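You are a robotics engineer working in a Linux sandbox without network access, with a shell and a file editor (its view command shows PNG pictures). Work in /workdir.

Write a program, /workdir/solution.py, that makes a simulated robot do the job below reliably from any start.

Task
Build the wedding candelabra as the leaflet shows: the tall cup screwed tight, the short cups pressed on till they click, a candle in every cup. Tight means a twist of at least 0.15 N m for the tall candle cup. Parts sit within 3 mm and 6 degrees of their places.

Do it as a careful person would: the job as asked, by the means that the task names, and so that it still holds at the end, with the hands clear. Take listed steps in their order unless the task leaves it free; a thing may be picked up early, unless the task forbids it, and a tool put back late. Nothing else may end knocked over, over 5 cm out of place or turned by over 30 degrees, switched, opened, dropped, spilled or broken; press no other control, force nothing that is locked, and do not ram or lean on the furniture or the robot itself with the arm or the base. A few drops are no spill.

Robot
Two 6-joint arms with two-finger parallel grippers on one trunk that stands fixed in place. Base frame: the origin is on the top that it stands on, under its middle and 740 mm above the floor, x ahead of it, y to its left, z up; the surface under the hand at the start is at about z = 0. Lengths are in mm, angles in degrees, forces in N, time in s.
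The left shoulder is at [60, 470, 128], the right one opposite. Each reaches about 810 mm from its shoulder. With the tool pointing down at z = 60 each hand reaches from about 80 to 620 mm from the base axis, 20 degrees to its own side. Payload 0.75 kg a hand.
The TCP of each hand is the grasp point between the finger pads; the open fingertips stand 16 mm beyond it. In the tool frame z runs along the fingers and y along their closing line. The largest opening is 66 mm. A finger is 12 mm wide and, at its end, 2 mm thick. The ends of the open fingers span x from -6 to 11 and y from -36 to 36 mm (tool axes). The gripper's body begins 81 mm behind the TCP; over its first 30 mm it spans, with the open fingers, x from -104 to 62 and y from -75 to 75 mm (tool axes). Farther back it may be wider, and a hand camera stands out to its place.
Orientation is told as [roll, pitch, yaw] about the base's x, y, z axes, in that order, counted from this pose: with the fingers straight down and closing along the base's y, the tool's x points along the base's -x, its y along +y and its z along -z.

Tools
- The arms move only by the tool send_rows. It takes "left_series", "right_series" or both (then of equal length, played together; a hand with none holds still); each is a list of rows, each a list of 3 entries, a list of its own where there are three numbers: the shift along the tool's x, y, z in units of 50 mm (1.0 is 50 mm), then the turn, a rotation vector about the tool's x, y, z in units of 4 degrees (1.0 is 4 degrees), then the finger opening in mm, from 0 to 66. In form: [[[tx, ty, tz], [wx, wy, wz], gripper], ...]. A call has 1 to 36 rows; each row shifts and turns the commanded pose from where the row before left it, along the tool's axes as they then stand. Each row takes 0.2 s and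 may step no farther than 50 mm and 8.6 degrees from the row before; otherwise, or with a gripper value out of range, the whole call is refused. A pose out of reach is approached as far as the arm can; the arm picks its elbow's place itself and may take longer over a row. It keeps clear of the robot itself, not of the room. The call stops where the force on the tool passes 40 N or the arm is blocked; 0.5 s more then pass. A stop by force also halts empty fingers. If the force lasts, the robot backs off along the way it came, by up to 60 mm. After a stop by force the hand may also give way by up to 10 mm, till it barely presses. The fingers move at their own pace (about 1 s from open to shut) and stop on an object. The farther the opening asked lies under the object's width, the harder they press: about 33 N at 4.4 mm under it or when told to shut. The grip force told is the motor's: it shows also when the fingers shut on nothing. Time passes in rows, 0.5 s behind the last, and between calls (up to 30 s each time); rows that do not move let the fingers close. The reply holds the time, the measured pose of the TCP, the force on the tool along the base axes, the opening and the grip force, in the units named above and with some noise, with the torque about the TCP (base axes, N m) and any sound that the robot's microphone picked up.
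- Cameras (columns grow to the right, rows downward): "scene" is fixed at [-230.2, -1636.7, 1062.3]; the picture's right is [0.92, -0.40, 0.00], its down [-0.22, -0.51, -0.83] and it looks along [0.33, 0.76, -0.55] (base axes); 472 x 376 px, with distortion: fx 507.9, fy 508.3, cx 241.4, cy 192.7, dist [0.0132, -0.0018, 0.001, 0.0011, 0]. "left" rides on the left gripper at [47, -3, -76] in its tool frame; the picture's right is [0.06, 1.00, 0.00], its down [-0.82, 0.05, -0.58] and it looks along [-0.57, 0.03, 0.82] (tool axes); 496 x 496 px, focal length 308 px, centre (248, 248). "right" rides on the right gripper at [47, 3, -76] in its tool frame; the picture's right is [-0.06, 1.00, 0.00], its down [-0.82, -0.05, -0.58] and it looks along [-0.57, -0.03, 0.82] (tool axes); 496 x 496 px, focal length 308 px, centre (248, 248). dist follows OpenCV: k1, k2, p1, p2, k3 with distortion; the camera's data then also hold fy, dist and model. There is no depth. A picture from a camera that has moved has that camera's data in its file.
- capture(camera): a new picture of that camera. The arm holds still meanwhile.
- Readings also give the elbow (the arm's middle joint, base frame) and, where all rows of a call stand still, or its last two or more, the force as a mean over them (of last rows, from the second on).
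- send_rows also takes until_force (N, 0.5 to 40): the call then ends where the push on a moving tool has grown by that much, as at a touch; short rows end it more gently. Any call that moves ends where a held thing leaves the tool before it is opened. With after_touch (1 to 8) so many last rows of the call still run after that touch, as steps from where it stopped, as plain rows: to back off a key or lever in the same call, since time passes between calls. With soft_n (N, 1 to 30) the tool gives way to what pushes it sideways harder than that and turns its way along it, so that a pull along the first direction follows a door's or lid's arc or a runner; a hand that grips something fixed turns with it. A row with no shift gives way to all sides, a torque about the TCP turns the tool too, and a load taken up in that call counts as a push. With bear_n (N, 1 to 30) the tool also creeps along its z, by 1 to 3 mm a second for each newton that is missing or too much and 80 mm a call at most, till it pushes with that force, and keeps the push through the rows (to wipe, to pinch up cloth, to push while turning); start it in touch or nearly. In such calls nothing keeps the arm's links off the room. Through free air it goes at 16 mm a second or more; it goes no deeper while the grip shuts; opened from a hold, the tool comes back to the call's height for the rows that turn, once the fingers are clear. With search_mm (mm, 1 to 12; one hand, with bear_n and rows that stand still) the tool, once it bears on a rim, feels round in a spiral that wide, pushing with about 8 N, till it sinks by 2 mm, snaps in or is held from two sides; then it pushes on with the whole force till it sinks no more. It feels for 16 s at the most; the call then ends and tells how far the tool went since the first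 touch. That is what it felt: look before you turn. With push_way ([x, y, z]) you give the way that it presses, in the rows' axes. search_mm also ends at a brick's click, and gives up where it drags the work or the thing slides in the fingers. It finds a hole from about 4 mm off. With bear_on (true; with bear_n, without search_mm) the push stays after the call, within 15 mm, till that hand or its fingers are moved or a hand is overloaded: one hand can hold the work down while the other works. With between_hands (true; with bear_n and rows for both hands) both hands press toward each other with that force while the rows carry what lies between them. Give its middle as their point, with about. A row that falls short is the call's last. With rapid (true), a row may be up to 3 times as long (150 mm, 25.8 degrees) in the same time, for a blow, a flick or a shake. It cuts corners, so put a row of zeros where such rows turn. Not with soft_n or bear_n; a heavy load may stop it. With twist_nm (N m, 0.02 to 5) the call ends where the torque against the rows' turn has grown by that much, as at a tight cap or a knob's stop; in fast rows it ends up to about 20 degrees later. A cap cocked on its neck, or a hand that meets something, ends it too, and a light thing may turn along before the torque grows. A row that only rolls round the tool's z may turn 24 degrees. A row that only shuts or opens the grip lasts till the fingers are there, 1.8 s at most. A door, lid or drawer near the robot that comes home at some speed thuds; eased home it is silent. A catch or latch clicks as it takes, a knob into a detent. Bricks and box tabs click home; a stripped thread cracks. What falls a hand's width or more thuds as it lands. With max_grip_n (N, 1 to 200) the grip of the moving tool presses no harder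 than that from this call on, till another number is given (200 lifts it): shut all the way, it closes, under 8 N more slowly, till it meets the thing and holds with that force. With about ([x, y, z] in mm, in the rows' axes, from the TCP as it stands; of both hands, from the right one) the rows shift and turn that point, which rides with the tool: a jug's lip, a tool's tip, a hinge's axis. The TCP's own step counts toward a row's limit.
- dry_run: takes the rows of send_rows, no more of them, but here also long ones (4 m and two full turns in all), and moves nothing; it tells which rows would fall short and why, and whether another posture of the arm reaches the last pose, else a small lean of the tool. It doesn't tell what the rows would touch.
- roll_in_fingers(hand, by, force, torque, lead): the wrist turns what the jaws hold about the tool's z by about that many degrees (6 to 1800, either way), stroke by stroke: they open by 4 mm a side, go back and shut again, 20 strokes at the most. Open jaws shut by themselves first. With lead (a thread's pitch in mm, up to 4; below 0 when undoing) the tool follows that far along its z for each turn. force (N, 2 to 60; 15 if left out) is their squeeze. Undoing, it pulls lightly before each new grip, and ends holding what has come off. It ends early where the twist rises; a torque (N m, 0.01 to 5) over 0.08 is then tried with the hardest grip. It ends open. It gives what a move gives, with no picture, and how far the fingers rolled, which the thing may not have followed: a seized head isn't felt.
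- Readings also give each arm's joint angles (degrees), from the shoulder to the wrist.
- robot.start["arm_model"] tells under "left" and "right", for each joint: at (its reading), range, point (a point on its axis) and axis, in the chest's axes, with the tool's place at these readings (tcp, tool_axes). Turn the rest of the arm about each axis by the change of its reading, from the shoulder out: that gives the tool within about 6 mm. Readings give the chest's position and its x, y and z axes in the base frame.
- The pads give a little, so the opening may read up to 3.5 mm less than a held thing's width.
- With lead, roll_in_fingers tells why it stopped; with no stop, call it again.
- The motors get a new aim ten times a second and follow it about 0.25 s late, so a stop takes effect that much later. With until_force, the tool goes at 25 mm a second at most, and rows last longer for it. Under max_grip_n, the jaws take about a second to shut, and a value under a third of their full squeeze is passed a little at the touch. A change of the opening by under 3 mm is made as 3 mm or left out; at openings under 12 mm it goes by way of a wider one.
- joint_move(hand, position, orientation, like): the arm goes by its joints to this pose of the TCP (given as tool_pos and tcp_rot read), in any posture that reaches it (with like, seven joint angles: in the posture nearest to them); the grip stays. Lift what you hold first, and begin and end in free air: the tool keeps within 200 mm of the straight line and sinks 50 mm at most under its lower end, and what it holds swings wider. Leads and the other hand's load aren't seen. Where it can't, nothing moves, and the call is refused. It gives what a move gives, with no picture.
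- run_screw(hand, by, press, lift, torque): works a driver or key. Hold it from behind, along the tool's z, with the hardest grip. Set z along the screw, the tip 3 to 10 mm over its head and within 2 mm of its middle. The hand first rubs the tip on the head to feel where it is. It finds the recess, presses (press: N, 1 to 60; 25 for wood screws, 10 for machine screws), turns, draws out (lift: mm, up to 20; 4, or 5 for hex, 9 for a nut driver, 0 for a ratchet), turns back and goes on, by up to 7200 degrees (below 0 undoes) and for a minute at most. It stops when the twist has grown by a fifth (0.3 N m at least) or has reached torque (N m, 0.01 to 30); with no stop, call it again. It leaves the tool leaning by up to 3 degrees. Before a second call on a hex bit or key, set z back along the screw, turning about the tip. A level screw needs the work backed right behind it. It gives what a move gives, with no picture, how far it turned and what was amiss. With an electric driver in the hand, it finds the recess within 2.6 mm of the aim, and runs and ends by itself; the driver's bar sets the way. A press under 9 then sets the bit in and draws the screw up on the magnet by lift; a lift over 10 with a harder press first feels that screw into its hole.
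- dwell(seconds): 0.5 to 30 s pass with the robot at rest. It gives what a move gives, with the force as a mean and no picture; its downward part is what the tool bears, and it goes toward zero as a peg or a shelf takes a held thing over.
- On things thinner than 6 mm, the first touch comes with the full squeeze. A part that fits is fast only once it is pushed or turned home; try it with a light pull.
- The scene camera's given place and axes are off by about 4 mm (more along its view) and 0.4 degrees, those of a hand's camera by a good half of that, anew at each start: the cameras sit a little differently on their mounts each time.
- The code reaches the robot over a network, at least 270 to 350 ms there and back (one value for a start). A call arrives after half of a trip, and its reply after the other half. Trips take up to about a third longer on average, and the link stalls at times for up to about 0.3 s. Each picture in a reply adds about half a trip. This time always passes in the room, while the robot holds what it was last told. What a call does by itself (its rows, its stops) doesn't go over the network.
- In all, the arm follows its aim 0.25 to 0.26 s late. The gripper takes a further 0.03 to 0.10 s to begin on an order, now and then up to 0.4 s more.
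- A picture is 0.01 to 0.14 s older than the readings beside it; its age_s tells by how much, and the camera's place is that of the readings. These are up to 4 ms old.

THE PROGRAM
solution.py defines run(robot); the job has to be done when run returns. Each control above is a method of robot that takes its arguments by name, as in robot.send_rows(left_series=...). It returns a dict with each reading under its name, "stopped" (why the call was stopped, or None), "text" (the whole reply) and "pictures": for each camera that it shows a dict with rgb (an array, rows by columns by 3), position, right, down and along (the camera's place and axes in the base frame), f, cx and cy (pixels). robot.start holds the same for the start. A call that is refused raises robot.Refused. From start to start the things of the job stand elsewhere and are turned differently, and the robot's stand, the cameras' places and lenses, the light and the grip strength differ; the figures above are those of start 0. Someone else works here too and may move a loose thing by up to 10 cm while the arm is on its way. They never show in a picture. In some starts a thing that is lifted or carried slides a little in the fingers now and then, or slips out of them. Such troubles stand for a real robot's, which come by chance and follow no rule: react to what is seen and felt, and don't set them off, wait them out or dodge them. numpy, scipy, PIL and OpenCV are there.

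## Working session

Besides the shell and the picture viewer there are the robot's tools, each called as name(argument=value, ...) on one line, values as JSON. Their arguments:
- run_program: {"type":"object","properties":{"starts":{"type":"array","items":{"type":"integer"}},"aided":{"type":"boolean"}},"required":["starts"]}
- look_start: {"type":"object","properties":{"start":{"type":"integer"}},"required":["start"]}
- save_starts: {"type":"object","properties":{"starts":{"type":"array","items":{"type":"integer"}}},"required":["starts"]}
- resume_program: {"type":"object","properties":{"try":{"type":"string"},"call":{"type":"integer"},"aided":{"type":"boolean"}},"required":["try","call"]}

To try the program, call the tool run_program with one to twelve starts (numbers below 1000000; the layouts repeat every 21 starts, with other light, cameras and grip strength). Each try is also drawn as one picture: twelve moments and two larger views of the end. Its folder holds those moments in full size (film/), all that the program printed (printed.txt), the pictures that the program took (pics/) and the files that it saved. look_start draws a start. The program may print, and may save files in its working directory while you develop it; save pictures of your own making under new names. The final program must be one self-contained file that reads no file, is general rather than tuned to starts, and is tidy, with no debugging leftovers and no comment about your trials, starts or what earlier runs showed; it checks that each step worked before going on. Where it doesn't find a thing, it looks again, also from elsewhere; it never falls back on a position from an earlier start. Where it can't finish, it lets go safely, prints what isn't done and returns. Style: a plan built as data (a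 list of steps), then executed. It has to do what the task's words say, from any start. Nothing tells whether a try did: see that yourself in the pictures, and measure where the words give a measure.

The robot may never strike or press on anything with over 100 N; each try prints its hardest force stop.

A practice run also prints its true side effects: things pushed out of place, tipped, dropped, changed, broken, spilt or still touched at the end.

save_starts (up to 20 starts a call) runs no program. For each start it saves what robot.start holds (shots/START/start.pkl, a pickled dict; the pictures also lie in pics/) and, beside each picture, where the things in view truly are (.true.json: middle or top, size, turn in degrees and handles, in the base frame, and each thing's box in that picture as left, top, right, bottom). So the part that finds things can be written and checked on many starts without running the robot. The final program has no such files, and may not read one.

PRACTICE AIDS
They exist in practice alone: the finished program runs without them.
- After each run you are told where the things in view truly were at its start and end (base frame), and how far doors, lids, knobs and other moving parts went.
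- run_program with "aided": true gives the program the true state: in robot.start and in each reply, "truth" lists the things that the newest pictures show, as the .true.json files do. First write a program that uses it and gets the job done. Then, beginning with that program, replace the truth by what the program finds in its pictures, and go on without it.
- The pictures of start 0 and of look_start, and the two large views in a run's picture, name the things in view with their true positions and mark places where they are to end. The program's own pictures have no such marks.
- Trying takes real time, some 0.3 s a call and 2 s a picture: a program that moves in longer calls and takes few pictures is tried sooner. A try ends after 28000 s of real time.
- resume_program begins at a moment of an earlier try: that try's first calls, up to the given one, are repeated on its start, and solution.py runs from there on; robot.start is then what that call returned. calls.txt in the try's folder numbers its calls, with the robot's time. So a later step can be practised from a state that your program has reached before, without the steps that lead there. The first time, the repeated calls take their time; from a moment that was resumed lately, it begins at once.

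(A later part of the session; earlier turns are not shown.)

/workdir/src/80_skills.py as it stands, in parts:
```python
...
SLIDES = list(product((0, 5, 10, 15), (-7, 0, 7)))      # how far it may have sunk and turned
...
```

run_program(starts=[10,11,12,14,17,18,8,16,21,22,23,24], aided=true)

```text
start 10: the program ran to its end; ended at 1863 s after 1225 calls; force stops 0; side effects: none; picture: runs/029_start10/film.png
truly, at the start (base frame, mm): marble plinth middle [353.0, -136.0, 58.0], turned -90.0 degrees; rose ring middle [431.0, -338.0, 19.0], turned 179.0 degrees; candelabra column middle [497.0, -457.0, 28.0], turned -82.0 degrees; candelabra crosspiece middle [229.0, -359.0, 18.0], turned 3.0 degrees; drip dish middle [227.0, -69.0, 7.0], turned 71.0 degrees; drip dish middle [148.0, 57.0, 7.0], turned -113.0 degrees; drip dish middle [242.0, 100.0, 7.0], turned 80.0 degrees; dinner candle middle [486.0, -5.0, 63.0], turned -84.0 degrees; dinner candle middle [481.0, 45.0, 63.0], turned -84.0 degrees; dinner candle middle [476.0, 95.0, 63.0], turned -84.0 degrees; dinner candle middle [470.0, 145.0, 63.0], turned -84.0 degrees; dinner candle middle [465.0, 194.0, 63.0], turned -84.0 degrees; tall candle cup middle [269.0, -527.0, 30.0], turned -14.0 degrees; short candle cup middle [202.0, -180.0, 20.0], turned 109.0 degrees; short candle cup middle [472.0, -133.0, 20.0], turned 101.0 degrees; short candle cup middle [381.0, -29.0, 20.0], turned -59.0 degrees
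truly, at the end (base frame, mm): marble plinth middle [354.0, -136.0, 58.0], turned -90.0 degrees; rose ring middle [354.0, -134.0, 43.0], turned 180.0 degrees; candelabra column middle [354.0, -135.0, 62.0], turned -61.0 degrees; candelabra crosspiece middle [354.0, -136.0, 108.0], turned 0.0 degrees; drip dish middle [269.0, -135.0, 118.0], turned 111.0 degrees; drip dish middle [354.0, -221.0, 118.0], turned 137.0 degrees; drip dish middle [439.0, -136.0, 118.0], turned 50.0 degrees; dinner candle middle [438.0, -137.0, 189.0], turned -85.0 degrees; dinner candle middle [354.0, -52.0, 189.0], turned -85.0 degrees; dinner candle middle [354.0, -136.0, 198.0], turned -105.0 degrees; dinner candle middle [269.0, -136.0, 189.0], turned -134.0 degrees; dinner candle middle [353.0, -221.0, 189.0], turned -145.0 degrees; tall candle cup middle [354.0, -136.0, 135.0], turned 32.0 degrees; short candle cup middle [269.0, -136.0, 136.0], turned 130.0 degrees; short candle cup middle [353.0, -221.0, 136.0], turned -91.0 degrees; short candle cup middle [439.0, -137.0, 136.0], turned -27.0 degrees
crosspiece: the right arm stopped short: stopped in row 8 (right hand): the held thing left the tool; the commanded pose is now the measured one

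start 11: the program ran to its end; ended at 2037 s after 1317 calls; force stops 0; side effects: none; picture: runs/029_start11/film.png
truly, at the start (base frame, mm): marble plinth middle [409.0, -133.0, 58.0], turned -92.0 degrees; rose ring middle [429.0, -298.0, 19.0], turned 94.0 degrees; candelabra column middle [224.0, -415.0, 28.0], turned 59.0 degrees; candelabra crosspiece middle [212.0, -235.0, 18.0], turned -79.0 degrees; drip dish middle [144.0, 20.0, 7.0], turned 59.0 degrees; drip dish middle [155.0, 122.0, 7.0], turned 12.0 degrees; drip dish middle [235.0, 122.0, 7.0], turned -4.0 degrees; drip dish middle [319.0, 213.0, 7.0], turned -162.0 degrees; dinner candle middle [460.0, -11.0, 63.0], turned -77.0 degrees; dinner candle middle [449.0, 38.0, 63.0], turned -77.0 degrees; dinner candle middle [438.0, 87.0, 63.0], turned -77.0 degrees; dinner candle middle [427.0, 135.0, 63.0], turned -77.0 degrees; dinner candle middle [417.0, 184.0, 63.0], turned -77.0 degrees; tall candle cup middle [342.0, -442.0, 30.0], turned 162.0 degrees; short candle cup middle [291.0, -84.0, 20.0], turned 34.0 degrees; short candle cup middle [88.0, -58.0, 20.0], turned 67.0 degrees
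truly, at the end (base frame, mm): marble plinth middle [407.0, -137.0, 58.0], turned -94.0 degrees; rose ring middle [408.0, -137.0, 43.0], turned 86.0 degrees; candelabra column middle [408.0, -138.0, 62.0], turned 92.0 degrees; candelabra crosspiece middle [407.0, -138.0, 108.0], turned -94.0 degrees; drip dish middle [491.0, -144.0, 118.0], turned 18.0 degrees; drip dish middle [412.0, -53.0, 118.0], turned 9.0 degrees; drip dish middle [401.0, -222.0, 118.0], turned -28.0 degrees; drip dish middle [321.0, -132.0, 118.0], turned 176.0 degrees; dinner candle middle [491.0, -144.0, 189.0], turned -92.0 degrees; dinner candle middle [322.0, -131.0, 189.0], turned -101.0 degrees; dinner candle middle [401.0, -223.0, 189.0], turned -142.0 degrees; dinner candle middle [407.0, -138.0, 198.0], turned -130.0 degrees; dinner candle middle [413.0, -52.0, 189.0], turned -106.0 degrees; tall candle cup middle [407.0, -137.0, 135.0], turned 175.0 degrees; short candle cup middle [413.0, -53.0, 136.0], turned 55.0 degrees; short candle cup middle [401.0, -223.0, 136.0], turned 94.0 degrees

start 12: the program ran to its end; ended at 2062 s after 1327 calls; force stops 0; side effects: none; picture: runs/029_start12/film.png
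truly, at the start (base frame, mm): marble plinth middle [334.0, -128.0, 58.0], turned -92.0 degrees; rose ring middle [455.0, -315.0, 19.0], turned -90.0 degrees; candelabra column middle [309.0, -503.0, 28.0], turned 49.0 degrees; candelabra crosspiece middle [273.0, -319.0, 18.0], turned -47.0 degrees; drip dish middle [264.0, 105.0, 7.0], turned -21.0 degrees; drip dish middle [131.0, -7.0, 7.0], turned 145.0 degrees; drip dish middle [552.0, 168.0, 7.0], turned 33.0 degrees; drip dish middle [292.0, 217.0, 7.0], turned 39.0 degrees; dinner candle middle [445.0, -5.0, 63.0], turned -90.0 degrees; dinner candle middle [445.0, 45.0, 63.0], turned -90.0 degrees; dinner candle middle [445.0, 95.0, 63.0], turned -90.0 degrees; dinner candle middle [445.0, 145.0, 63.0], turned -90.0 degrees; dinner candle middle [445.0, 195.0, 63.0], turned -90.0 degrees; tall candle cup middle [496.0, -448.0, 30.0], turned -114.0 degrees; short candle cup middle [218.0, -35.0, 20.0], turned -113.0 degrees; short candle cup middle [302.0, 18.0, 20.0], turned 93.0 degrees
truly, at the end (base frame, mm): marble plinth middle [335.0, -129.0, 58.0], turned -92.0 degrees; rose ring middle [335.0, -128.0, 43.0], turned -93.0 degrees; candelabra column middle [335.0, -129.0, 62.0], turned 116.0 degrees; candelabra crosspiece middle [335.0, -129.0, 108.0], turned -2.0 degrees; drip dish middle [338.0, -43.0, 118.0], turned -33.0 degrees; drip dish middle [419.0, -132.0, 118.0], turned 103.0 degrees; drip dish middle [332.0, -213.0, 118.0], turned -14.0 degrees; drip dish middle [250.0, -126.0, 118.0], turned -42.0 degrees; dinner candle middle [420.0, -132.0, 189.0], turned -92.0 degrees; dinner candle middle [338.0, -44.0, 189.0], turned -106.0 degrees; dinner candle middle [335.0, -129.0,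 198.0], turned -112.0 degrees; dinner candle middle [250.0, -126.0, 189.0], turned -125.0 degrees; dinner candle middle [333.0, -214.0, 189.0], turned -167.0 degrees; tall candle cup middle [335.0, -129.0, 135.0], turned -108.0 degrees; short candle cup middle [250.0, -126.0, 136.0], turned -111.0 degrees; short candle cup middle [338.0, -44.0, 136.0], turned 82.0 degrees
near short cup: the short cup does not click

start 14: the program ran to its end; ended at 1951 s after 1252 calls; force stops 0; side effects: none; picture: runs/029_start14/film.png
truly, at the start (base frame, mm): marble plinth middle [369.0, -125.0, 58.0], turned -90.0 degrees; rose ring middle [455.0, -315.0, 19.0], turned -90.0 degrees; candelabra column middle [289.0, -522.0, 28.0], turned 82.0 degrees; candelabra crosspiece middle [265.0, -317.0, 18.0], turned -41.0 degrees; drip dish middle [133.0, -41.0, 7.0], turned -80.0 degrees; drip dish middle [87.0, 76.0, 7.0], turned 157.0 degrees; drip dish middle [297.0, 83.0, 7.0], turned -155.0 degrees; drip dish middle [225.0, 196.0, 7.0], turned 140.0 degrees; dinner candle middle [421.0, -11.0, 63.0], turned -97.0 degrees; dinner candle middle [427.0, 39.0, 63.0], turned -97.0 degrees; dinner candle middle [433.0, 88.0, 63.0], turned -97.0 degrees; dinner candle middle [438.0, 138.0, 63.0], turned -97.0 degrees; dinner candle middle [444.0, 188.0, 63.0], turned -97.0 degrees; tall candle cup middle [347.0, -508.0, 30.0], turned -59.0 degrees; short candle cup middle [239.0, -36.0, 20.0], turned -162.0 degrees; short candle cup middle [246.0, -139.0, 20.0], turned -155.0 degrees
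truly, at the end (base frame, mm): marble plinth middle [369.0, -128.0, 58.0], turned -92.0 degrees; rose ring middle [369.0, -126.0, 43.0], turned -92.0 degrees; candelabra column middle [369.0, -127.0, 62.0], turned 176.0 degrees; candelabra crosspiece middle [369.0, -127.0, 108.0], turned -2.0 degrees; drip dish middle [454.0, -129.0, 118.0], turned -126.0 degrees; drip dish middle [366.0, -212.0, 118.0], turned 45.0 degrees; drip dish middle [372.0, -42.0, 118.0], turned -175.0 degrees; drip dish middle [284.0, -124.0, 118.0], turned 108.0 degrees; dinner candle middle [454.0, -130.0, 189.0], turned -109.0 degrees; dinner candle middle [284.0, -125.0, 189.0], turned -118.0 degrees; dinner candle middle [366.0, -213.0, 189.0], turned -148.0 degrees; dinner candle middle [369.0, -128.0, 198.0], turned -138.0 degrees; dinner candle middle [372.0, -42.0, 189.0], turned -129.0 degrees; tall candle cup middle [369.0, -128.0, 135.0], turned -14.0 degrees; short candle cup middle [284.0, -125.0, 136.0], turned -93.0 degrees; short candle cup middle [371.0, -42.0, 136.0], turned -168.0 degrees
crosspiece: the short cup is not where it was

start 17: the program ran to its end; ended at 1992 s after 1241 calls; force stops 0; side effects: none; picture: runs/029_start17/film.png
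truly, at the start (base frame, mm): marble plinth middle [378.0, -120.0, 58.0], turned -87.0 degrees; rose ring middle [445.0, -312.0, 19.0], turned -91.0 degrees; candelabra column middle [191.0, -476.0, 28.0], turned 98.0 degrees; candelabra crosspiece middle [235.0, -310.0, 18.0], turned -71.0 degrees; drip dish middle [239.0, 64.0, 7.0], turned -91.0 degrees; drip dish middle [56.0, 152.0, 7.0], turned 116.0 degrees; drip dish middle [317.0, 4.0, 7.0], turned 156.0 degrees; drip dish middle [336.0, 104.0, 7.0], turned 102.0 degrees; dinner candle middle [432.0, -5.0, 63.0], turned -86.0 degrees; dinner candle middle [428.0, 45.0, 63.0], turned -86.0 degrees; dinner candle middle [424.0, 95.0, 63.0], turned -86.0 degrees; dinner candle middle [420.0, 145.0, 63.0], turned -86.0 degrees; dinner candle middle [417.0, 195.0, 63.0], turned -86.0 degrees; tall candle cup middle [325.0, -518.0, 30.0], turned -113.0 degrees; short candle cup middle [131.0, 4.0, 20.0], turned 78.0 degrees; short candle cup middle [254.0, -82.0, 20.0], turned 127.0 degrees
truly, at the end (base frame, mm): marble plinth middle [379.0, -120.0, 58.0], turned -88.0 degrees; rose ring middle [379.0, -118.0, 43.0], turned -88.0 degrees; candelabra column middle [380.0, -120.0, 62.0], turned 180.0 degrees; candelabra crosspiece middle [380.0, -120.0, 108.0], turned -88.0 degrees; drip dish middle [465.0, -116.0, 118.0], turned -149.0 degrees; drip dish middle [384.0, -205.0, 118.0], turned 60.0 degrees; drip dish middle [294.0, -123.0, 118.0], turned -130.0 degrees; drip dish middle [376.0, -34.0, 118.0], turned 65.0 degrees; dinner candle middle [294.0, -124.0, 189.0], turned -53.0 degrees; dinner candle middle [379.0, -121.0, 198.0], turned -122.0 degrees; dinner candle middle [384.0, -205.0, 189.0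], turned -83.0 degrees; dinner candle middle [375.0, -35.0, 189.0], turned -102.0 degrees; dinner candle middle [464.0, -117.0, 189.0], turned -162.0 degrees; tall candle cup middle [379.0, -120.0, 135.0], turned -76.0 degrees; short candle cup middle [295.0, -124.0, 136.0], turned 61.0 degrees; short candle cup middle [376.0, -35.0, 136.0], turned 110.0 degrees

start 18: the program ran to its end; ended at 1904 s after 1233 calls; force stops 0; side effects: none; picture: runs/029_start18/film.png
truly, at the start (base frame, mm): marble plinth middle [325.0, -140.0, 58.0], turned -98.0 degrees; rose ring middle [345.0, -340.0, 19.0], turned -88.0 degrees; candelabra column middle [444.0, -490.0, 28.0], turned -156.0 degrees; candelabra crosspiece middle [105.0, -251.0, 18.0], turned -102.0 degrees; drip dish middle [222.0, 92.0, 7.0], turned 7.0 degrees; drip dish middle [33.0, 155.0, 7.0], turned 44.0 degrees; drip dish middle [484.0, 158.0, 7.0], turned -80.0 degrees; drip dish middle [193.0, 189.0, 7.0], turned 95.0 degrees; dinner candle middle [361.0, 1.0, 63.0], turned -97.0 degrees; dinner candle middle [367.0, 50.0, 63.0], turned -97.0 degrees; dinner candle middle [373.0, 100.0, 63.0], turned -97.0 degrees; dinner candle middle [379.0, 150.0, 63.0], turned -97.0 degrees; dinner candle middle [385.0, 199.0, 63.0], turned -97.0 degrees; tall candle cup middle [433.0, -119.0, 30.0], turned -155.0 degrees; short candle cup middle [102.0, -77.0, 20.0], turned 41.0 degrees; short candle cup middle [261.0, -13.0, 20.0], turned 179.0 degrees
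truly, at the end (base frame, mm): marble plinth middle [326.0, -139.0, 58.0], turned -97.0 degrees; rose ring middle [326.0, -138.0, 43.0], turned -98.0 degrees; candelabra column middle [327.0, -140.0, 62.0], turned -93.0 degrees; candelabra crosspiece middle [327.0, -139.0, 108.0], turned -98.0 degrees; drip dish middle [411.0, -150.0, 118.0], turned -21.0 degrees; drip dish middle [338.0, -55.0, 118.0], turned 89.0 degrees; drip dish middle [242.0, -127.0, 118.0], turned -39.0 degrees; drip dish middle [316.0, -223.0, 118.0], turned 57.0 degrees; dinner candle middle [242.0, -127.0, 189.0], turned -94.0 degrees; dinner candle middle [410.0, -150.0, 189.0], turned -105.0 degrees; dinner candle middle [338.0, -55.0, 189.0], turned -85.0 degrees; dinner candle middle [327.0, -139.0, 198.0], turned -106.0 degrees; dinner candle middle [315.0, -223.0, 189.0], turned 176.0 degrees; tall candle cup middle [326.0, -139.0, 135.0], turned -165.0 degrees; short candle cup middle [411.0, -150.0, 136.0], turned 5.0 degrees; short candle cup middle [242.0, -128.0, 136.0], turned -127.0 degrees

start 8: the program ran to its end; ended at 1666 s after 1061 calls; force stops 0; side effects: none; picture: runs/029_start8/film.png
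truly, at the start (base frame, mm): marble plinth middle [330.0, -211.0, 58.0], turned -90.0 degrees; rose ring middle [455.0, -415.0, 19.0], turned -90.0 degrees; candelabra column middle [502.0, -529.0, 28.0], turned 106.0 degrees; candelabra crosspiece middle [264.0, -437.0, 18.0], turned -32.0 degrees; drip dish middle [127.0, -114.0, 7.0], turned -131.0 degrees; drip dish middle [195.0, 105.0, 7.0], turned 0.0 degrees; drip dish middle [376.0, -93.0, 7.0], turned 154.0 degrees; drip dish middle [350.0, 94.0, 7.0], turned -97.0 degrees; dinner candle middle [457.0, -114.0, 63.0], turned -90.0 degrees; dinner candle middle [457.0, -64.0, 63.0], turned -90.0 degrees; dinner candle middle [457.0, -14.0, 63.0], turned -90.0 degrees; dinner candle middle [457.0, 36.0, 63.0], turned -90.0 degrees; dinner candle middle [457.0, 86.0, 63.0], turned -90.0 degrees; tall candle cup middle [480.0, -590.0, 30.0], turned 81.0 degrees; short candle cup middle [314.0, -8.0, 20.0], turned -107.0 degrees; short candle cup middle [165.0, -193.0, 20.0], turned 177.0 degrees
truly, at the end (base frame, mm): marble plinth middle [330.0, -211.0, 58.0], turned -90.0 degrees; rose ring middle [331.0, -210.0, 43.0], turned -91.0 degrees; candelabra column middle [330.0, -212.0, 62.0], turned 113.0 degrees; candelabra crosspiece middle [329.0, -211.0, 108.0], turned 0.0 degrees; drip dish middle [415.0, -211.0, 118.0], turned -173.0 degrees; drip dish middle [328.0, -296.0, 118.0], turned -61.0 degrees; drip dish middle [330.0, -125.0, 118.0], turned 86.0 degrees; drip dish middle [244.0, -210.0, 118.0], turned -97.0 degrees; dinner candle middle [329.0, -212.0, 198.0], turned -71.0 degrees; dinner candle middle [414.0, -212.0, 189.0], turned -130.0 degrees; dinner candle middle [329.0, -126.0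, 189.0], turned -91.0 degrees; dinner candle middle [328.0, -296.0, 189.0], turned -81.0 degrees; dinner candle middle [244.0, -210.0, 189.0], turned -70.0 degrees; tall candle cup middle [330.0, -211.0, 135.0], turned 62.0 degrees; short candle cup middle [414.0, -211.0, 136.0], turned -129.0 degrees; short candle cup middle [329.0, -296.0, 136.0], turned 169.0 degrees

start 16: the program ran to its end; ended at 1880 s after 1154 calls; force stops 0; side effects: none; picture: runs/029_start16/film.png
truly, at the start (base frame, mm): marble plinth middle [349.0, -121.0, 58.0], turned -86.0 degrees; rose ring middle [455.0, -315.0, 19.0], turned -90.0 degrees; candelabra column middle [467.0, -529.0, 28.0], turned 106.0 degrees; candelabra crosspiece middle [263.0, -304.0, 18.0], turned -20.0 degrees; drip dish middle [158.0, -77.0, 7.0], turned -119.0 degrees; drip dish middle [139.0, 222.0, 7.0], turned -110.0 degrees; drip dish middle [581.0, 176.0, 7.0], turned -66.0 degrees; drip dish middle [252.0, 50.0, 7.0], turned 118.0 degrees; dinner candle middle [418.0, 22.0, 63.0], turned -68.0 degrees; dinner candle middle [400.0, 68.0, 63.0], turned -68.0 degrees; dinner candle middle [382.0, 115.0, 63.0], turned -68.0 degrees; dinner candle middle [363.0, 161.0, 63.0], turned -68.0 degrees; dinner candle middle [345.0, 208.0, 63.0], turned -68.0 degrees; tall candle cup middle [258.0, -497.0, 30.0], turned 45.0 degrees; short candle cup middle [232.0, -139.0, 20.0], turned 40.0 degrees; short candle cup middle [484.0, -134.0, 20.0], turned -115.0 degrees
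truly, at the end (base frame, mm): marble plinth middle [349.0, -122.0, 58.0], turned -87.0 degrees; rose ring middle [351.0, -121.0, 43.0], turned -88.0 degrees; candelabra column middle [349.0, -122.0, 62.0], turned 158.0 degrees; candelabra crosspiece middle [350.0, -122.0, 108.0], turned 3.0 degrees; drip dish middle [346.0, -36.0, 118.0], turned -145.0 degrees; drip dish middle [354.0, -206.0, 118.0], turned -148.0 degrees; drip dish middle [265.0, -126.0, 118.0], turned -85.0 degrees; drip dish middle [434.0, -118.0, 118.0], turned 90.0 degrees; dinner candle middle [434.0, -117.0, 189.0], turned -145.0 degrees; dinner candle middle [354.0, -206.0, 189.0], turned -54.0 degrees; dinner candle middle [265.0, -126.0, 189.0], turned -55.0 degrees; dinner candle middle [350.0, -122.0, 198.0], turned -95.0 degrees; dinner candle middle [345.0, -36.0, 189.0], turned -85.0 degrees; tall candle cup middle [349.0, -122.0, 135.0], turned 84.0 degrees; short candle cup middle [354.0, -207.0, 136.0], turned 36.0 degrees; short candle cup middle [345.0, -37.0, 136.0], turned -101.0 degrees

start 21: the program ran to its end; ended at 815 s after 505 calls; force stops 0; side effects: none; picture: runs/029_start21/film.png
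truly, at the start (base frame, mm): marble plinth middle [360.0, -330.0, 58.0], turned -90.0 degrees; rose ring middle [455.0, -515.0, 19.0], turned -90.0 degrees; candelabra column middle [385.0, -714.0, 28.0], turned -175.0 degrees; candelabra crosspiece middle [266.0, -525.0, 18.0], turned -42.0 degrees; drip dish middle [326.0, -215.0, 7.0], turned -122.0 degrees; drip dish middle [236.0, -40.0, 7.0], turned 98.0 degrees; drip dish middle [335.0, -96.0, 7.0], turned -129.0 degrees; drip dish middle [187.0, -331.0, 7.0], turned 112.0 degrees; dinner candle middle [445.0, -205.0, 63.0], turned -90.0 degrees; dinner candle middle [445.0, -155.0, 63.0], turned -90.0 degrees; dinner candle middle [445.0, -105.0, 63.0], turned -90.0 degrees; dinner candle middle [445.0, -55.0, 63.0], turned -90.0 degrees; dinner candle middle [445.0, -5.0, 63.0], turned -90.0 degrees; tall candle cup middle [72.0, -632.0, 30.0], turned 158.0 degrees; short candle cup middle [136.0, -176.0, 20.0], turned -161.0 degrees; short candle cup middle [482.0, -268.0, 20.0], turned -6.0 degrees
truly, at the end (base frame, mm): marble plinth middle [360.0, -330.0, 58.0], turned -90.0 degrees; rose ring middle [362.0, -330.0, 43.0], turned -90.0 degrees; candelabra column middle [360.0, -329.0, 62.0], turned -122.0 degrees; candelabra crosspiece middle [360.0, -329.0, 108.0], turned -2.0 degrees; drip dish middle [127.0, -103.0, 7.0], turned -112.0 degrees; drip dish middle [236.0, -40.0, 7.0], turned 98.0 degrees; drip dish middle [335.0, -96.0, 7.0], turned -129.0 degrees; drip dish middle [187.0, -331.0, 7.0], turned 112.0 degrees; dinner candle middle [445.0, -205.0, 63.0], turned -90.0 degrees; dinner candle middle [445.0, -155.0, 63.0], turned -90.0 degrees; dinner candle middle [445.0, -105.0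, 63.0], turned -90.0 degrees; dinner candle middle [445.0, -55.0, 63.0], turned -90.0 degrees; dinner candle middle [445.0, -5.0, 63.0], turned -90.0 degrees; short candle cup middle [136.0, -176.0, 20.0], turned -161.0 degrees; short candle cup middle [394.0, -535.0, 20.0], turned -136.0 degrees; short candle cup middle [223.0, -222.0, 20.0], turned 114.0 degrees
tall cup: the right arm stopped short: stopped in row 13 (right hand): the held thing left the tool; the commanded pose is now the measured one
tall cup: no hand can bring a tall cup to its place
tall cup: no hand can bring a tall cup to its place
tall cup: no hand can bring a tall cup to its place
tall cup: no hand can bring a tall cup to its place
tall cup: no hand can bring a tall cup to its place
tall cup: no hand can bring a tall cup to its place
Giving up: the tall cup cannot be put in its place. Not done: tall cup, far drip dish, left drip dish, right drip dish, near drip dish, far short cup, left short cup, right short cup, near short cup, far candle, left candle, middle candle, right candle, near candle.

start 22: the program ran to its end; ended at 2401 s after 1585 calls; force stops 0; side effects: none; picture: runs/029_start22/film.png
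truly, at the start (base frame, mm): marble plinth middle [368.0, -121.0, 58.0], turned -86.0 degrees; rose ring middle [455.0, -315.0, 19.0], turned -90.0 degrees; candelabra column middle [280.0, -503.0, 28.0], turned 173.0 degrees; candelabra crosspiece middle [264.0, -326.0, 18.0], turned -52.0 degrees; drip dish middle [227.0, 62.0, 7.0], turned -94.0 degrees; drip dish middle [108.0, 58.0, 7.0], turned -57.0 degrees; drip dish middle [579.0, 132.0, 7.0], turned -54.0 degrees; drip dish middle [270.0, 145.0, 7.0], turned 107.0 degrees; dinner candle middle [408.0, 5.0, 63.0], turned -97.0 degrees; dinner candle middle [414.0, 55.0, 63.0], turned -97.0 degrees; dinner candle middle [420.0, 104.0, 63.0], turned -97.0 degrees; dinner candle middle [426.0, 154.0, 63.0], turned -97.0 degrees; dinner candle middle [432.0, 204.0, 63.0], turned -97.0 degrees; tall candle cup middle [488.0, -128.0, 30.0], turned 10.0 degrees; short candle cup middle [327.0, 0.0, 20.0], turned -76.0 degrees; short candle cup middle [260.0, -94.0, 20.0], turned 63.0 degrees
truly, at the end (base frame, mm): marble plinth middle [367.0, -121.0, 58.0], turned -86.0 degrees; rose ring middle [368.0, -120.0, 43.0], turned -86.0 degrees; candelabra column middle [368.0, -121.0, 62.0], turned -105.0 degrees; candelabra crosspiece middle [368.0, -121.0, 108.0], turned 4.0 degrees; drip dish middle [452.0, -116.0, 118.0], turned -120.0 degrees; drip dish middle [362.0, -36.0, 118.0], turned -112.0 degrees; drip dish middle [283.0, -128.0, 118.0], turned -61.0 degrees; drip dish middle [375.0, -206.0, 118.0], turned 93.0 degrees; dinner candle middle [283.0, -128.0, 189.0], turned -52.0 degrees; dinner candle middle [375.0, -206.0, 189.0], turned -154.0 degrees; dinner candle middle [362.0, -36.0, 189.0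], turned -113.0 degrees; dinner candle middle [452.0, -115.0, 189.0], turned -113.0 degrees; dinner candle middle [368.0, -122.0, 198.0], turned -166.0 degrees; tall candle cup middle [367.0, -121.0, 135.0], turned -11.0 degrees; short candle cup middle [453.0, -115.0, 136.0], turned -98.0 degrees; short candle cup middle [361.0, -37.0, 136.0], turned 107.0 degrees
rose ring: the rose ring meets nothing in its place
near drip dish: the drip dish sticks 12 mm above its place

start 23: the program ran to its end; ended at 1882 s after 1210 calls; force stops 0; side effects: none; picture: runs/029_start23/film.png
truly, at the start (base frame, mm): marble plinth middle [361.0, -117.0, 58.0], turned -91.0 degrees; rose ring middle [447.0, -305.0, 19.0], turned -90.0 degrees; candelabra column middle [420.0, -439.0, 28.0], turned 94.0 degrees; candelabra crosspiece middle [234.0, -333.0, 18.0], turned -14.0 degrees; drip dish middle [143.0, -21.0, 7.0], turned -138.0 degrees; drip dish middle [162.0, 118.0, 7.0], turned -74.0 degrees; drip dish middle [230.0, -125.0, 7.0], turned -10.0 degrees; drip dish middle [358.0, 191.0, 7.0], turned -90.0 degrees; dinner candle middle [476.0, -3.0, 63.0], turned -90.0 degrees; dinner candle middle [476.0, 47.0, 63.0], turned -90.0 degrees; dinner candle middle [476.0, 97.0, 63.0], turned -90.0 degrees; dinner candle middle [475.0, 147.0, 63.0], turned -90.0 degrees; dinner candle middle [475.0, 197.0, 63.0], turned -90.0 degrees; tall candle cup middle [338.0, -531.0, 30.0], turned 150.0 degrees; short candle cup middle [215.0, -53.0, 20.0], turned -179.0 degrees; short candle cup middle [489.0, -147.0, 20.0], turned -26.0 degrees
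truly, at the end (base frame, mm): marble plinth middle [360.0, -118.0, 58.0], turned -92.0 degrees; rose ring middle [360.0, -117.0, 43.0], turned -93.0 degrees; candelabra column middle [361.0, -118.0, 62.0], turned 152.0 degrees; candelabra crosspiece middle [360.0, -118.0, 108.0], turned -2.0 degrees; drip dish middle [358.0, -203.0, 118.0], turned 170.0 degrees; drip dish middle [363.0, -33.0, 118.0], turned -91.0 degrees; drip dish middle [445.0, -121.0, 118.0], turned 0.0 degrees; drip dish middle [275.0, -116.0, 118.0], turned -141.0 degrees; dinner candle middle [445.0, -120.0, 189.0], turned -94.0 degrees; dinner candle middle [363.0, -33.0, 189.0], turned -97.0 degrees; dinner candle middle [360.0, -118.0, 198.0], turned -113.0 degrees; dinner candle middle [275.0, -115.0, 189.0], turned -122.0 degrees; dinner candle middle [357.0, -203.0, 189.0], turned -162.0 degrees; tall candle cup middle [360.0, -118.0, 135.0], turned -173.0 degrees; short candle cup middle [275.0, -115.0, 136.0], turned -125.0 degrees; short candle cup middle [363.0, -33.0, 136.0], turned -27.0 degrees
right short cup: the short cup is not where it was

start 24: the program ran to its end; ended at 1752 s after 1143 calls; force stops 0; side effects: none; picture: runs/029_start24/film.png
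truly, at the start (base frame, mm): marble plinth middle [339.0, -169.0, 58.0], turned -85.0 degrees; rose ring middle [455.0, -365.0, 19.0], turned -90.0 degrees; candelabra column middle [441.0, -568.0, 28.0], turned 160.0 degrees; candelabra crosspiece middle [256.0, -388.0, 18.0], turned -32.0 degrees; drip dish middle [112.0, -135.0, 7.0], turned 36.0 degrees; drip dish middle [217.0, 73.0, 7.0], turned -164.0 degrees; drip dish middle [281.0, -37.0, 7.0], turned -80.0 degrees; drip dish middle [548.0, 99.0, 7.0], turned -76.0 degrees; dinner candle middle [421.0, -38.0, 63.0], turned -74.0 degrees; dinner candle middle [407.0, 10.0, 63.0], turned -74.0 degrees; dinner candle middle [393.0, 58.0, 63.0], turned -74.0 degrees; dinner candle middle [379.0, 106.0, 63.0], turned -74.0 degrees; dinner candle middle [365.0, 154.0, 63.0], turned -74.0 degrees; tall candle cup middle [180.0, -574.0, 30.0], turned 151.0 degrees; short candle cup middle [91.0, -210.0, 20.0], turned -56.0 degrees; short candle cup middle [486.0, -206.0, 20.0], turned -70.0 degrees
truly, at the end (base frame, mm): marble plinth middle [339.0, -169.0, 58.0], turned -86.0 degrees; rose ring middle [339.0, -167.0, 43.0], turned -86.0 degrees; candelabra column middle [339.0, -168.0, 62.0], turned -108.0 degrees; candelabra crosspiece middle [339.0, -169.0, 108.0], turned 5.0 degrees; drip dish middle [424.0, -162.0, 118.0], turned 1.0 degrees; drip dish middle [331.0, -85.0, 118.0], turned 169.0 degrees; drip dish middle [346.0, -253.0, 118.0], turned -18.0 degrees; drip dish middle [254.0, -176.0, 118.0], turned -82.0 degrees; dinner candle middle [423.0, -163.0, 189.0], turned -140.0 degrees; dinner candle middle [332.0, -85.0, 189.0], turned -110.0 degrees; dinner candle middle [339.0, -169.0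, 198.0], turned -71.0 degrees; dinner candle middle [345.0, -254.0, 189.0], turned -88.0 degrees; dinner candle middle [254.0, -177.0, 189.0], turned -76.0 degrees; tall candle cup middle [339.0, -169.0, 135.0], turned -137.0 degrees; short candle cup middle [423.0, -162.0, 136.0], turned -101.0 degrees; short candle cup middle [346.0, -254.0, 136.0], turned -116.0 degrees
```

```bash
cd /workdir
sed -n '/^STEP 3/,$p' runs/029_start21/log.txt | sed 's/) (.*//' | cut -c1-170 | head -60; grep -B8 -A3 "left the tool" runs/029_start10/log.txt | sed 's/) (.*//' | cut -c1-170 | head -30
```

```text
STEP 3 tall cup clock 561.8
#361 r n8 at [ 288.4 -397.4  275.2] miss [-0.8 -0.0 -0.2] F [ 0.0  0.8 -3.6] S-3.2 gap 38.6   
#362 look ('ble plinth', [360.0, -330.0, 58.0], -90.0, 0
#363 r n9 at [ 261.8 -338.0  274.2] miss [ 0.8  0.4 -1.1] F [-2.7 -0.9 -4.3] S-2.3 gap 38.6   
#364 look ('drip dish', [187.0, -331.0, 7.0], 112.0, 0
   fit210 plinth q0.57 d [ 0.0  0.7 -0.0 -0.0 -0.0  0.0] at [ 355.6 -329.4   -0.0] lean 0.0 yaw -0.1
   fit211 plinth q0.55 d [ 0.9  2.8  0.0 -0.0 -0.0  1.8] at [ 355.7 -329.5    0.0] lean 0.0 yaw -0.2
   fit212 crosspiece q0.88 d [-0.2 -1.0  0.0  0.0 -0.0 -0.9] at [ 356.3 -329.3   89.8] lean 0.0 yaw -1.7
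>> take tall cup right [  67.4 -631.2    0.0] [-87.4 161.4  53.0  -2.6   0.0   0.0] -> [ 25.4 328.0 157.0   2.9   0.0  -0.0] cost 0.0
#365 r n29 at [  67.0 -630.5   93.4] miss [-0.7 -0.3 -1.3] F [ 0.3 -0.2  2.5] S2.0 gap 38.6   
#366 r n1 at [  66.9 -630.3   93.1] miss [-0.9 -0.4 -1.6] F [-0.2 -0.6  1.8] S0.8 gap 43.4   
#367 look ('candle cup', [72.0, -632.0, 30.0], 158.0, 0
   fit213 tall cup q0.75 d [ 0.4 -0.8  0.0 -0.0  0.0 -0.0] at [  67.8 -632.0    0.0] lean 0.0 yaw -0.0
#368 r n1 at [  68.9 -631.3   85.8] miss [-0.7  1.2 -0.9] F [ 0.3 -0.8  3.0] S2.4 gap 43.4   
#369 r n1 at [  69.1 -631.5   79.0] miss [-0.4  1.4 -0.9] F [-0.6 -0.4  3.0] S2.0 gap 43.4   
#370 r n1 at [  69.3 -631.0   72.6] miss [-0.9  1.6 -0.6] F [-0.5 -0.8  2.6] S1.7 gap 43.4   
#371 r n1 at [  69.0 -631.5   66.0] miss [-0.4  1.2 -0.5] F [-0.2  0.5  3.1] S2.3 gap 43.4   
#372 r n1 at [  68.1 -631.8   59.8] miss [-0.2  0.3  0.1] F [-0.1  0.5  2.9] S2.1 gap 43.4   
#373 r n1 at [  68.3 -632.2   52.5] miss [ 0.2  0.5 -0.5] F [0.3 1.2 3.8] S3.1 gap 43.4   
#374 r n1 at [  67.9 -632.2   51.8] miss [ 0.2  0.0 -1.2] F [ 0.8 -0.3  3.5] S3.9 gap 28.0  {'max_grip_n': 40} 
#375 r n11 at [  69.1 -632.9   41.3] miss [0.9 1.4 0.1] F [ 0.6 -0.1 -3.8] S-2.6 gap 27.7   
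>> sight_seat 
#376 look ('candle cup', [73.0, -633.0, 72.0], 160.0, 0
   fit214 tall cup q0.87 d [ 0.7 -0.0 -1.1 -0.1 -0.3 -0.0] at [  69.2 -632.2   42.9] lean 0.6 yaw -89.5
   fit215 tall cup q0.88 d [ 0.7 -0.1 -1.1 -0.1  6.5 -0.0] at [  69.2 -632.4   43.0] lean 0.8 yaw -89.5
   fit216 tall cup q0.86 d [ 0.7 -0.1 -1.1 -0.2 -0.4 -0.0] at [  69.2 -632.2   43.0] lean 0.7 yaw -89.5
   fit217 tall cup q0.86 d [ 0.7 -0.1 -1.1 -0.2 -7.4  0.0] at [  69.2 -632.2   43.0] lean 0.6 yaw -89.5
   fit218 tall cup q0.47 d [ 0.8 -0.0 -2.0 -0.0 -1.0 -0.0] at [  69.1 -639.0   39.3] lean 8.2 yaw -89.5
   fit219 tall cup q0.86 d [ 0.7 -0.1 -6.1 -0.2 -0.4 -0.0] at [  69.2 -632.3   42.9] lean 0.7 yaw -89.5
   fit220 tall cup q0.86 d [ 1.3 -0.0 -6.0 -0.2 -7.3  0.0] at [  69.2 -632.2   42.9] lean 0.6 yaw -89.5
   fit221 tall cup q0.45 d [ 0.3  0.1 -6.4  0.0 -0.4  0.0] at [  69.2 -639.0   38.7] lean 7.6 yaw -89.5
   fit222 tall cup q0.52 d [-1.9  0.1 -4.9  0.1  0.7  0.0] at [  69.1 -633.7   36.8] lean 0.5 yaw -89.5
   fit223 tall cup q0.54 d [-1.6  0.2 -2.9 -0.0 -5.9  0.0] at [  69.4 -634.2   34.8] lean 0.9 yaw -89.5
   fit224 tall cup q0.30 d [ 4.1  0.2  1.8 -0.1 -2.0  0.0] at [  69.4 -637.1   25.7] lean 9.2 yaw -89.5
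   fit225 tall cup q0.53 d [-3.0  0.2 -7.7 -0.0  1.1  0.0] at [  69.3 -634.3   34.6] lean 0.9 yaw -89.5
   fit226 tall cup q0.56 d [-1.2  0.2 -7.5  0.1 -5.8 -0.0] at [  69.1 -634.3   34.5] lean 1.0 yaw -89.4
   fit227 tall cup q0.86 d [ 0.0 -0.0 -0.1 -0.1  0.2 -0.0] at [  69.3 -632.2   43.0] lean 0.7 yaw -89.5
#377 r n36 at [ 134.9 -654.3   64.5] miss [ 166.3 -335.1 -101.5] F [-1.1  1.6 -0.4] S-0.5 gap 0.0   
     stopped in row 13 (right hand): the held thing left the tool; the commanded pose is now the measured one
#378 r n0 at [ 134.5 -654.4   64.6] miss [-0.0 -0.4  0.1] F [-0.6  0.2 -0.1] S0.4 gap 0.0   
!! tall cup: the right arm stopped short: stopped in row 13 (right hand): the held thing left the tool; the commanded pose is now the measured one
>> back_off 
#379 r n1 at [ 134.5 -654.3   64.6] miss [-0.1 -0.4  0.1] F [-0.9  0.9 -1.0] S-0.5 gap 0.0   
#380 r n23 at [ 135.4 -654.8  228.7] miss [ 0.2  0.7 -1.3] F [-2.9 -0.2 -3.4] S-1.3 gap 0.0   
#381 l n1 at [350.3 521.7 282.2] miss [-4.6  0.1  3.5] F [ 1.2 -0.1  2.7] S1.8 gap 66.1   
#382 r n24 at [ 290.2 -396.7  273.8] miss [ 0.9 -0.1 -1.5] F [-3.6 -0.0 -2.4] S-0.9 gap 0.0   
#383 look ('ble plinth', [360.0, -330.0, 58.0], -90.0, 0
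#384 r n9 at [ 262.0 -337.5  274.0] miss [ 0.9  0.3 -1.3] F [-2.3 -1.2 -4.9] S-3.1 gap 0.0   
#385 look ('drip dish', [187.0, -331.0, 7.0], 112.0, 0
   fit228 plinth q0.57 d [-0.2  0.2  0.0 -0.0 -0.0  0.0] at [ 355.5 -329.2    0.0] lean 0.0 yaw -0.1
   fit229 plinth q0.59 d [ 0.7  2.2  0.0 -0.0  0.0 -0.1] at [ 355.5 -329.3    0.0] lean 0.0 yaw -0.1
   fit230 crosspiece q0.88 d [ 0.1  0.1  0.0  0.0 -0.0  0.0] at [ 356.2 -329.1   89.8] lean 0.0 yaw -1.7
#386 r n22 at [ 127.1 -636.0  216.8] miss [-0.6  0.2  0.6] F [2.8 0.2 3.0] S2.5 gap 0.0   
#387 look ('candle cup', [171.0, -648.0, 14.0], -83.0, 86
#388 r n17 at [  80.5 -666.7  208.5] miss [ 0.3 -0.1 -1.2] F [-4.1  0.4 -3.9] S-1.7 gap 0.0   
#389 look ('candle cup', [171.0, -648.0, 14.0], -83.0, 86
#390 r n32 at [ 181.9 -625.2  209.0] miss [ 0.1  0.7 -0.6] F [-3.8 -0.3 -2.9] S-0.6 gap 0.0   
#391 look ('candle cup', [171.0, -648.0, 14.0], -83.0, 86
#392 r n18 at [ 153.6 -701.4  200.8] miss [-0.7  0.3  0.2] F [-5.2 -0.2 -3.1] S-1.0 gap 0.0   
#393 look ('candle cup', [171.0, -648.0, 14.0], -83.0, 86
#329 r n1 at [ 226.8 -357.2   43.8] miss [ 0.5 -0.3 -0.8] F [-0.2 -0.1  2.8] S2.2 gap 42.8   
#330 r n1 at [ 226.7 -357.4   37.4] miss [ 0.3 -0.5 -0.2] F [-0.5 -0.5  3.5] S2.5 gap 42.8   
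#331 r n1 at [ 226.0 -357.4   31.3] miss [-0.4 -0.1  0.7] F [-0.1 -0.3  3.9] S3.2 gap 42.8   
#332 r n1 at [ 226.4 -357.6   24.2] miss [-0.1 -0.5  0.5] F [0.6 0.0 3.1] S2.9 gap 42.8   
#333 r n1 at [ 225.5 -357.7   17.0] miss [-1.0 -0.1  0.4] F [-0.2  0.2  2.5] S1.8 gap 42.8   
#334 r n1 at [ 225.9 -358.0   16.8] miss [-0.8 -0.5  0.2] F [-0.1  2.5  4.4] S3.6 gap 42.5   
#335 r n1 at [ 226.5 -357.8   16.9] miss [-0.2 -0.7  0.2] F [ 1.9 -1.2 -0.4] S-0.6 gap 31.6  {'max_grip_n': 40} 
#336 r n11 at [ 224.0 -359.5   26.2] miss [ -0.0   0.0 -13.6] F [-0.7 -0.2  2.3] S1.3 gap 0.0   
     stopped in row 8 (right hand): the held thing left the tool; the commanded pose is now the measured one
#337 r n0 at [ 224.0 -359.5   26.2] miss [0.0 0.0 0.0] F [ 0.1 -0.3 -1.1] S-0.7 gap 0.0   
!! crosspiece: the right arm stopped short: stopped in row 8 (right hand): the held thing left the tool; the commanded pose is now the measured one
>> back_off 
#338 r n1 at [ 224.1 -359.5   26.3] miss [ 0.1 -0.0  0.1] F [ 0.7  0.6 -1.6] S-0.9 gap 0.0   
#339 r n36 at [ 226.1 -358.6  220.3] miss [-0.9 -1.2 -9.7] F [ 0.3 -0.2 -2.9] S-2.8 gap 0.0   
```

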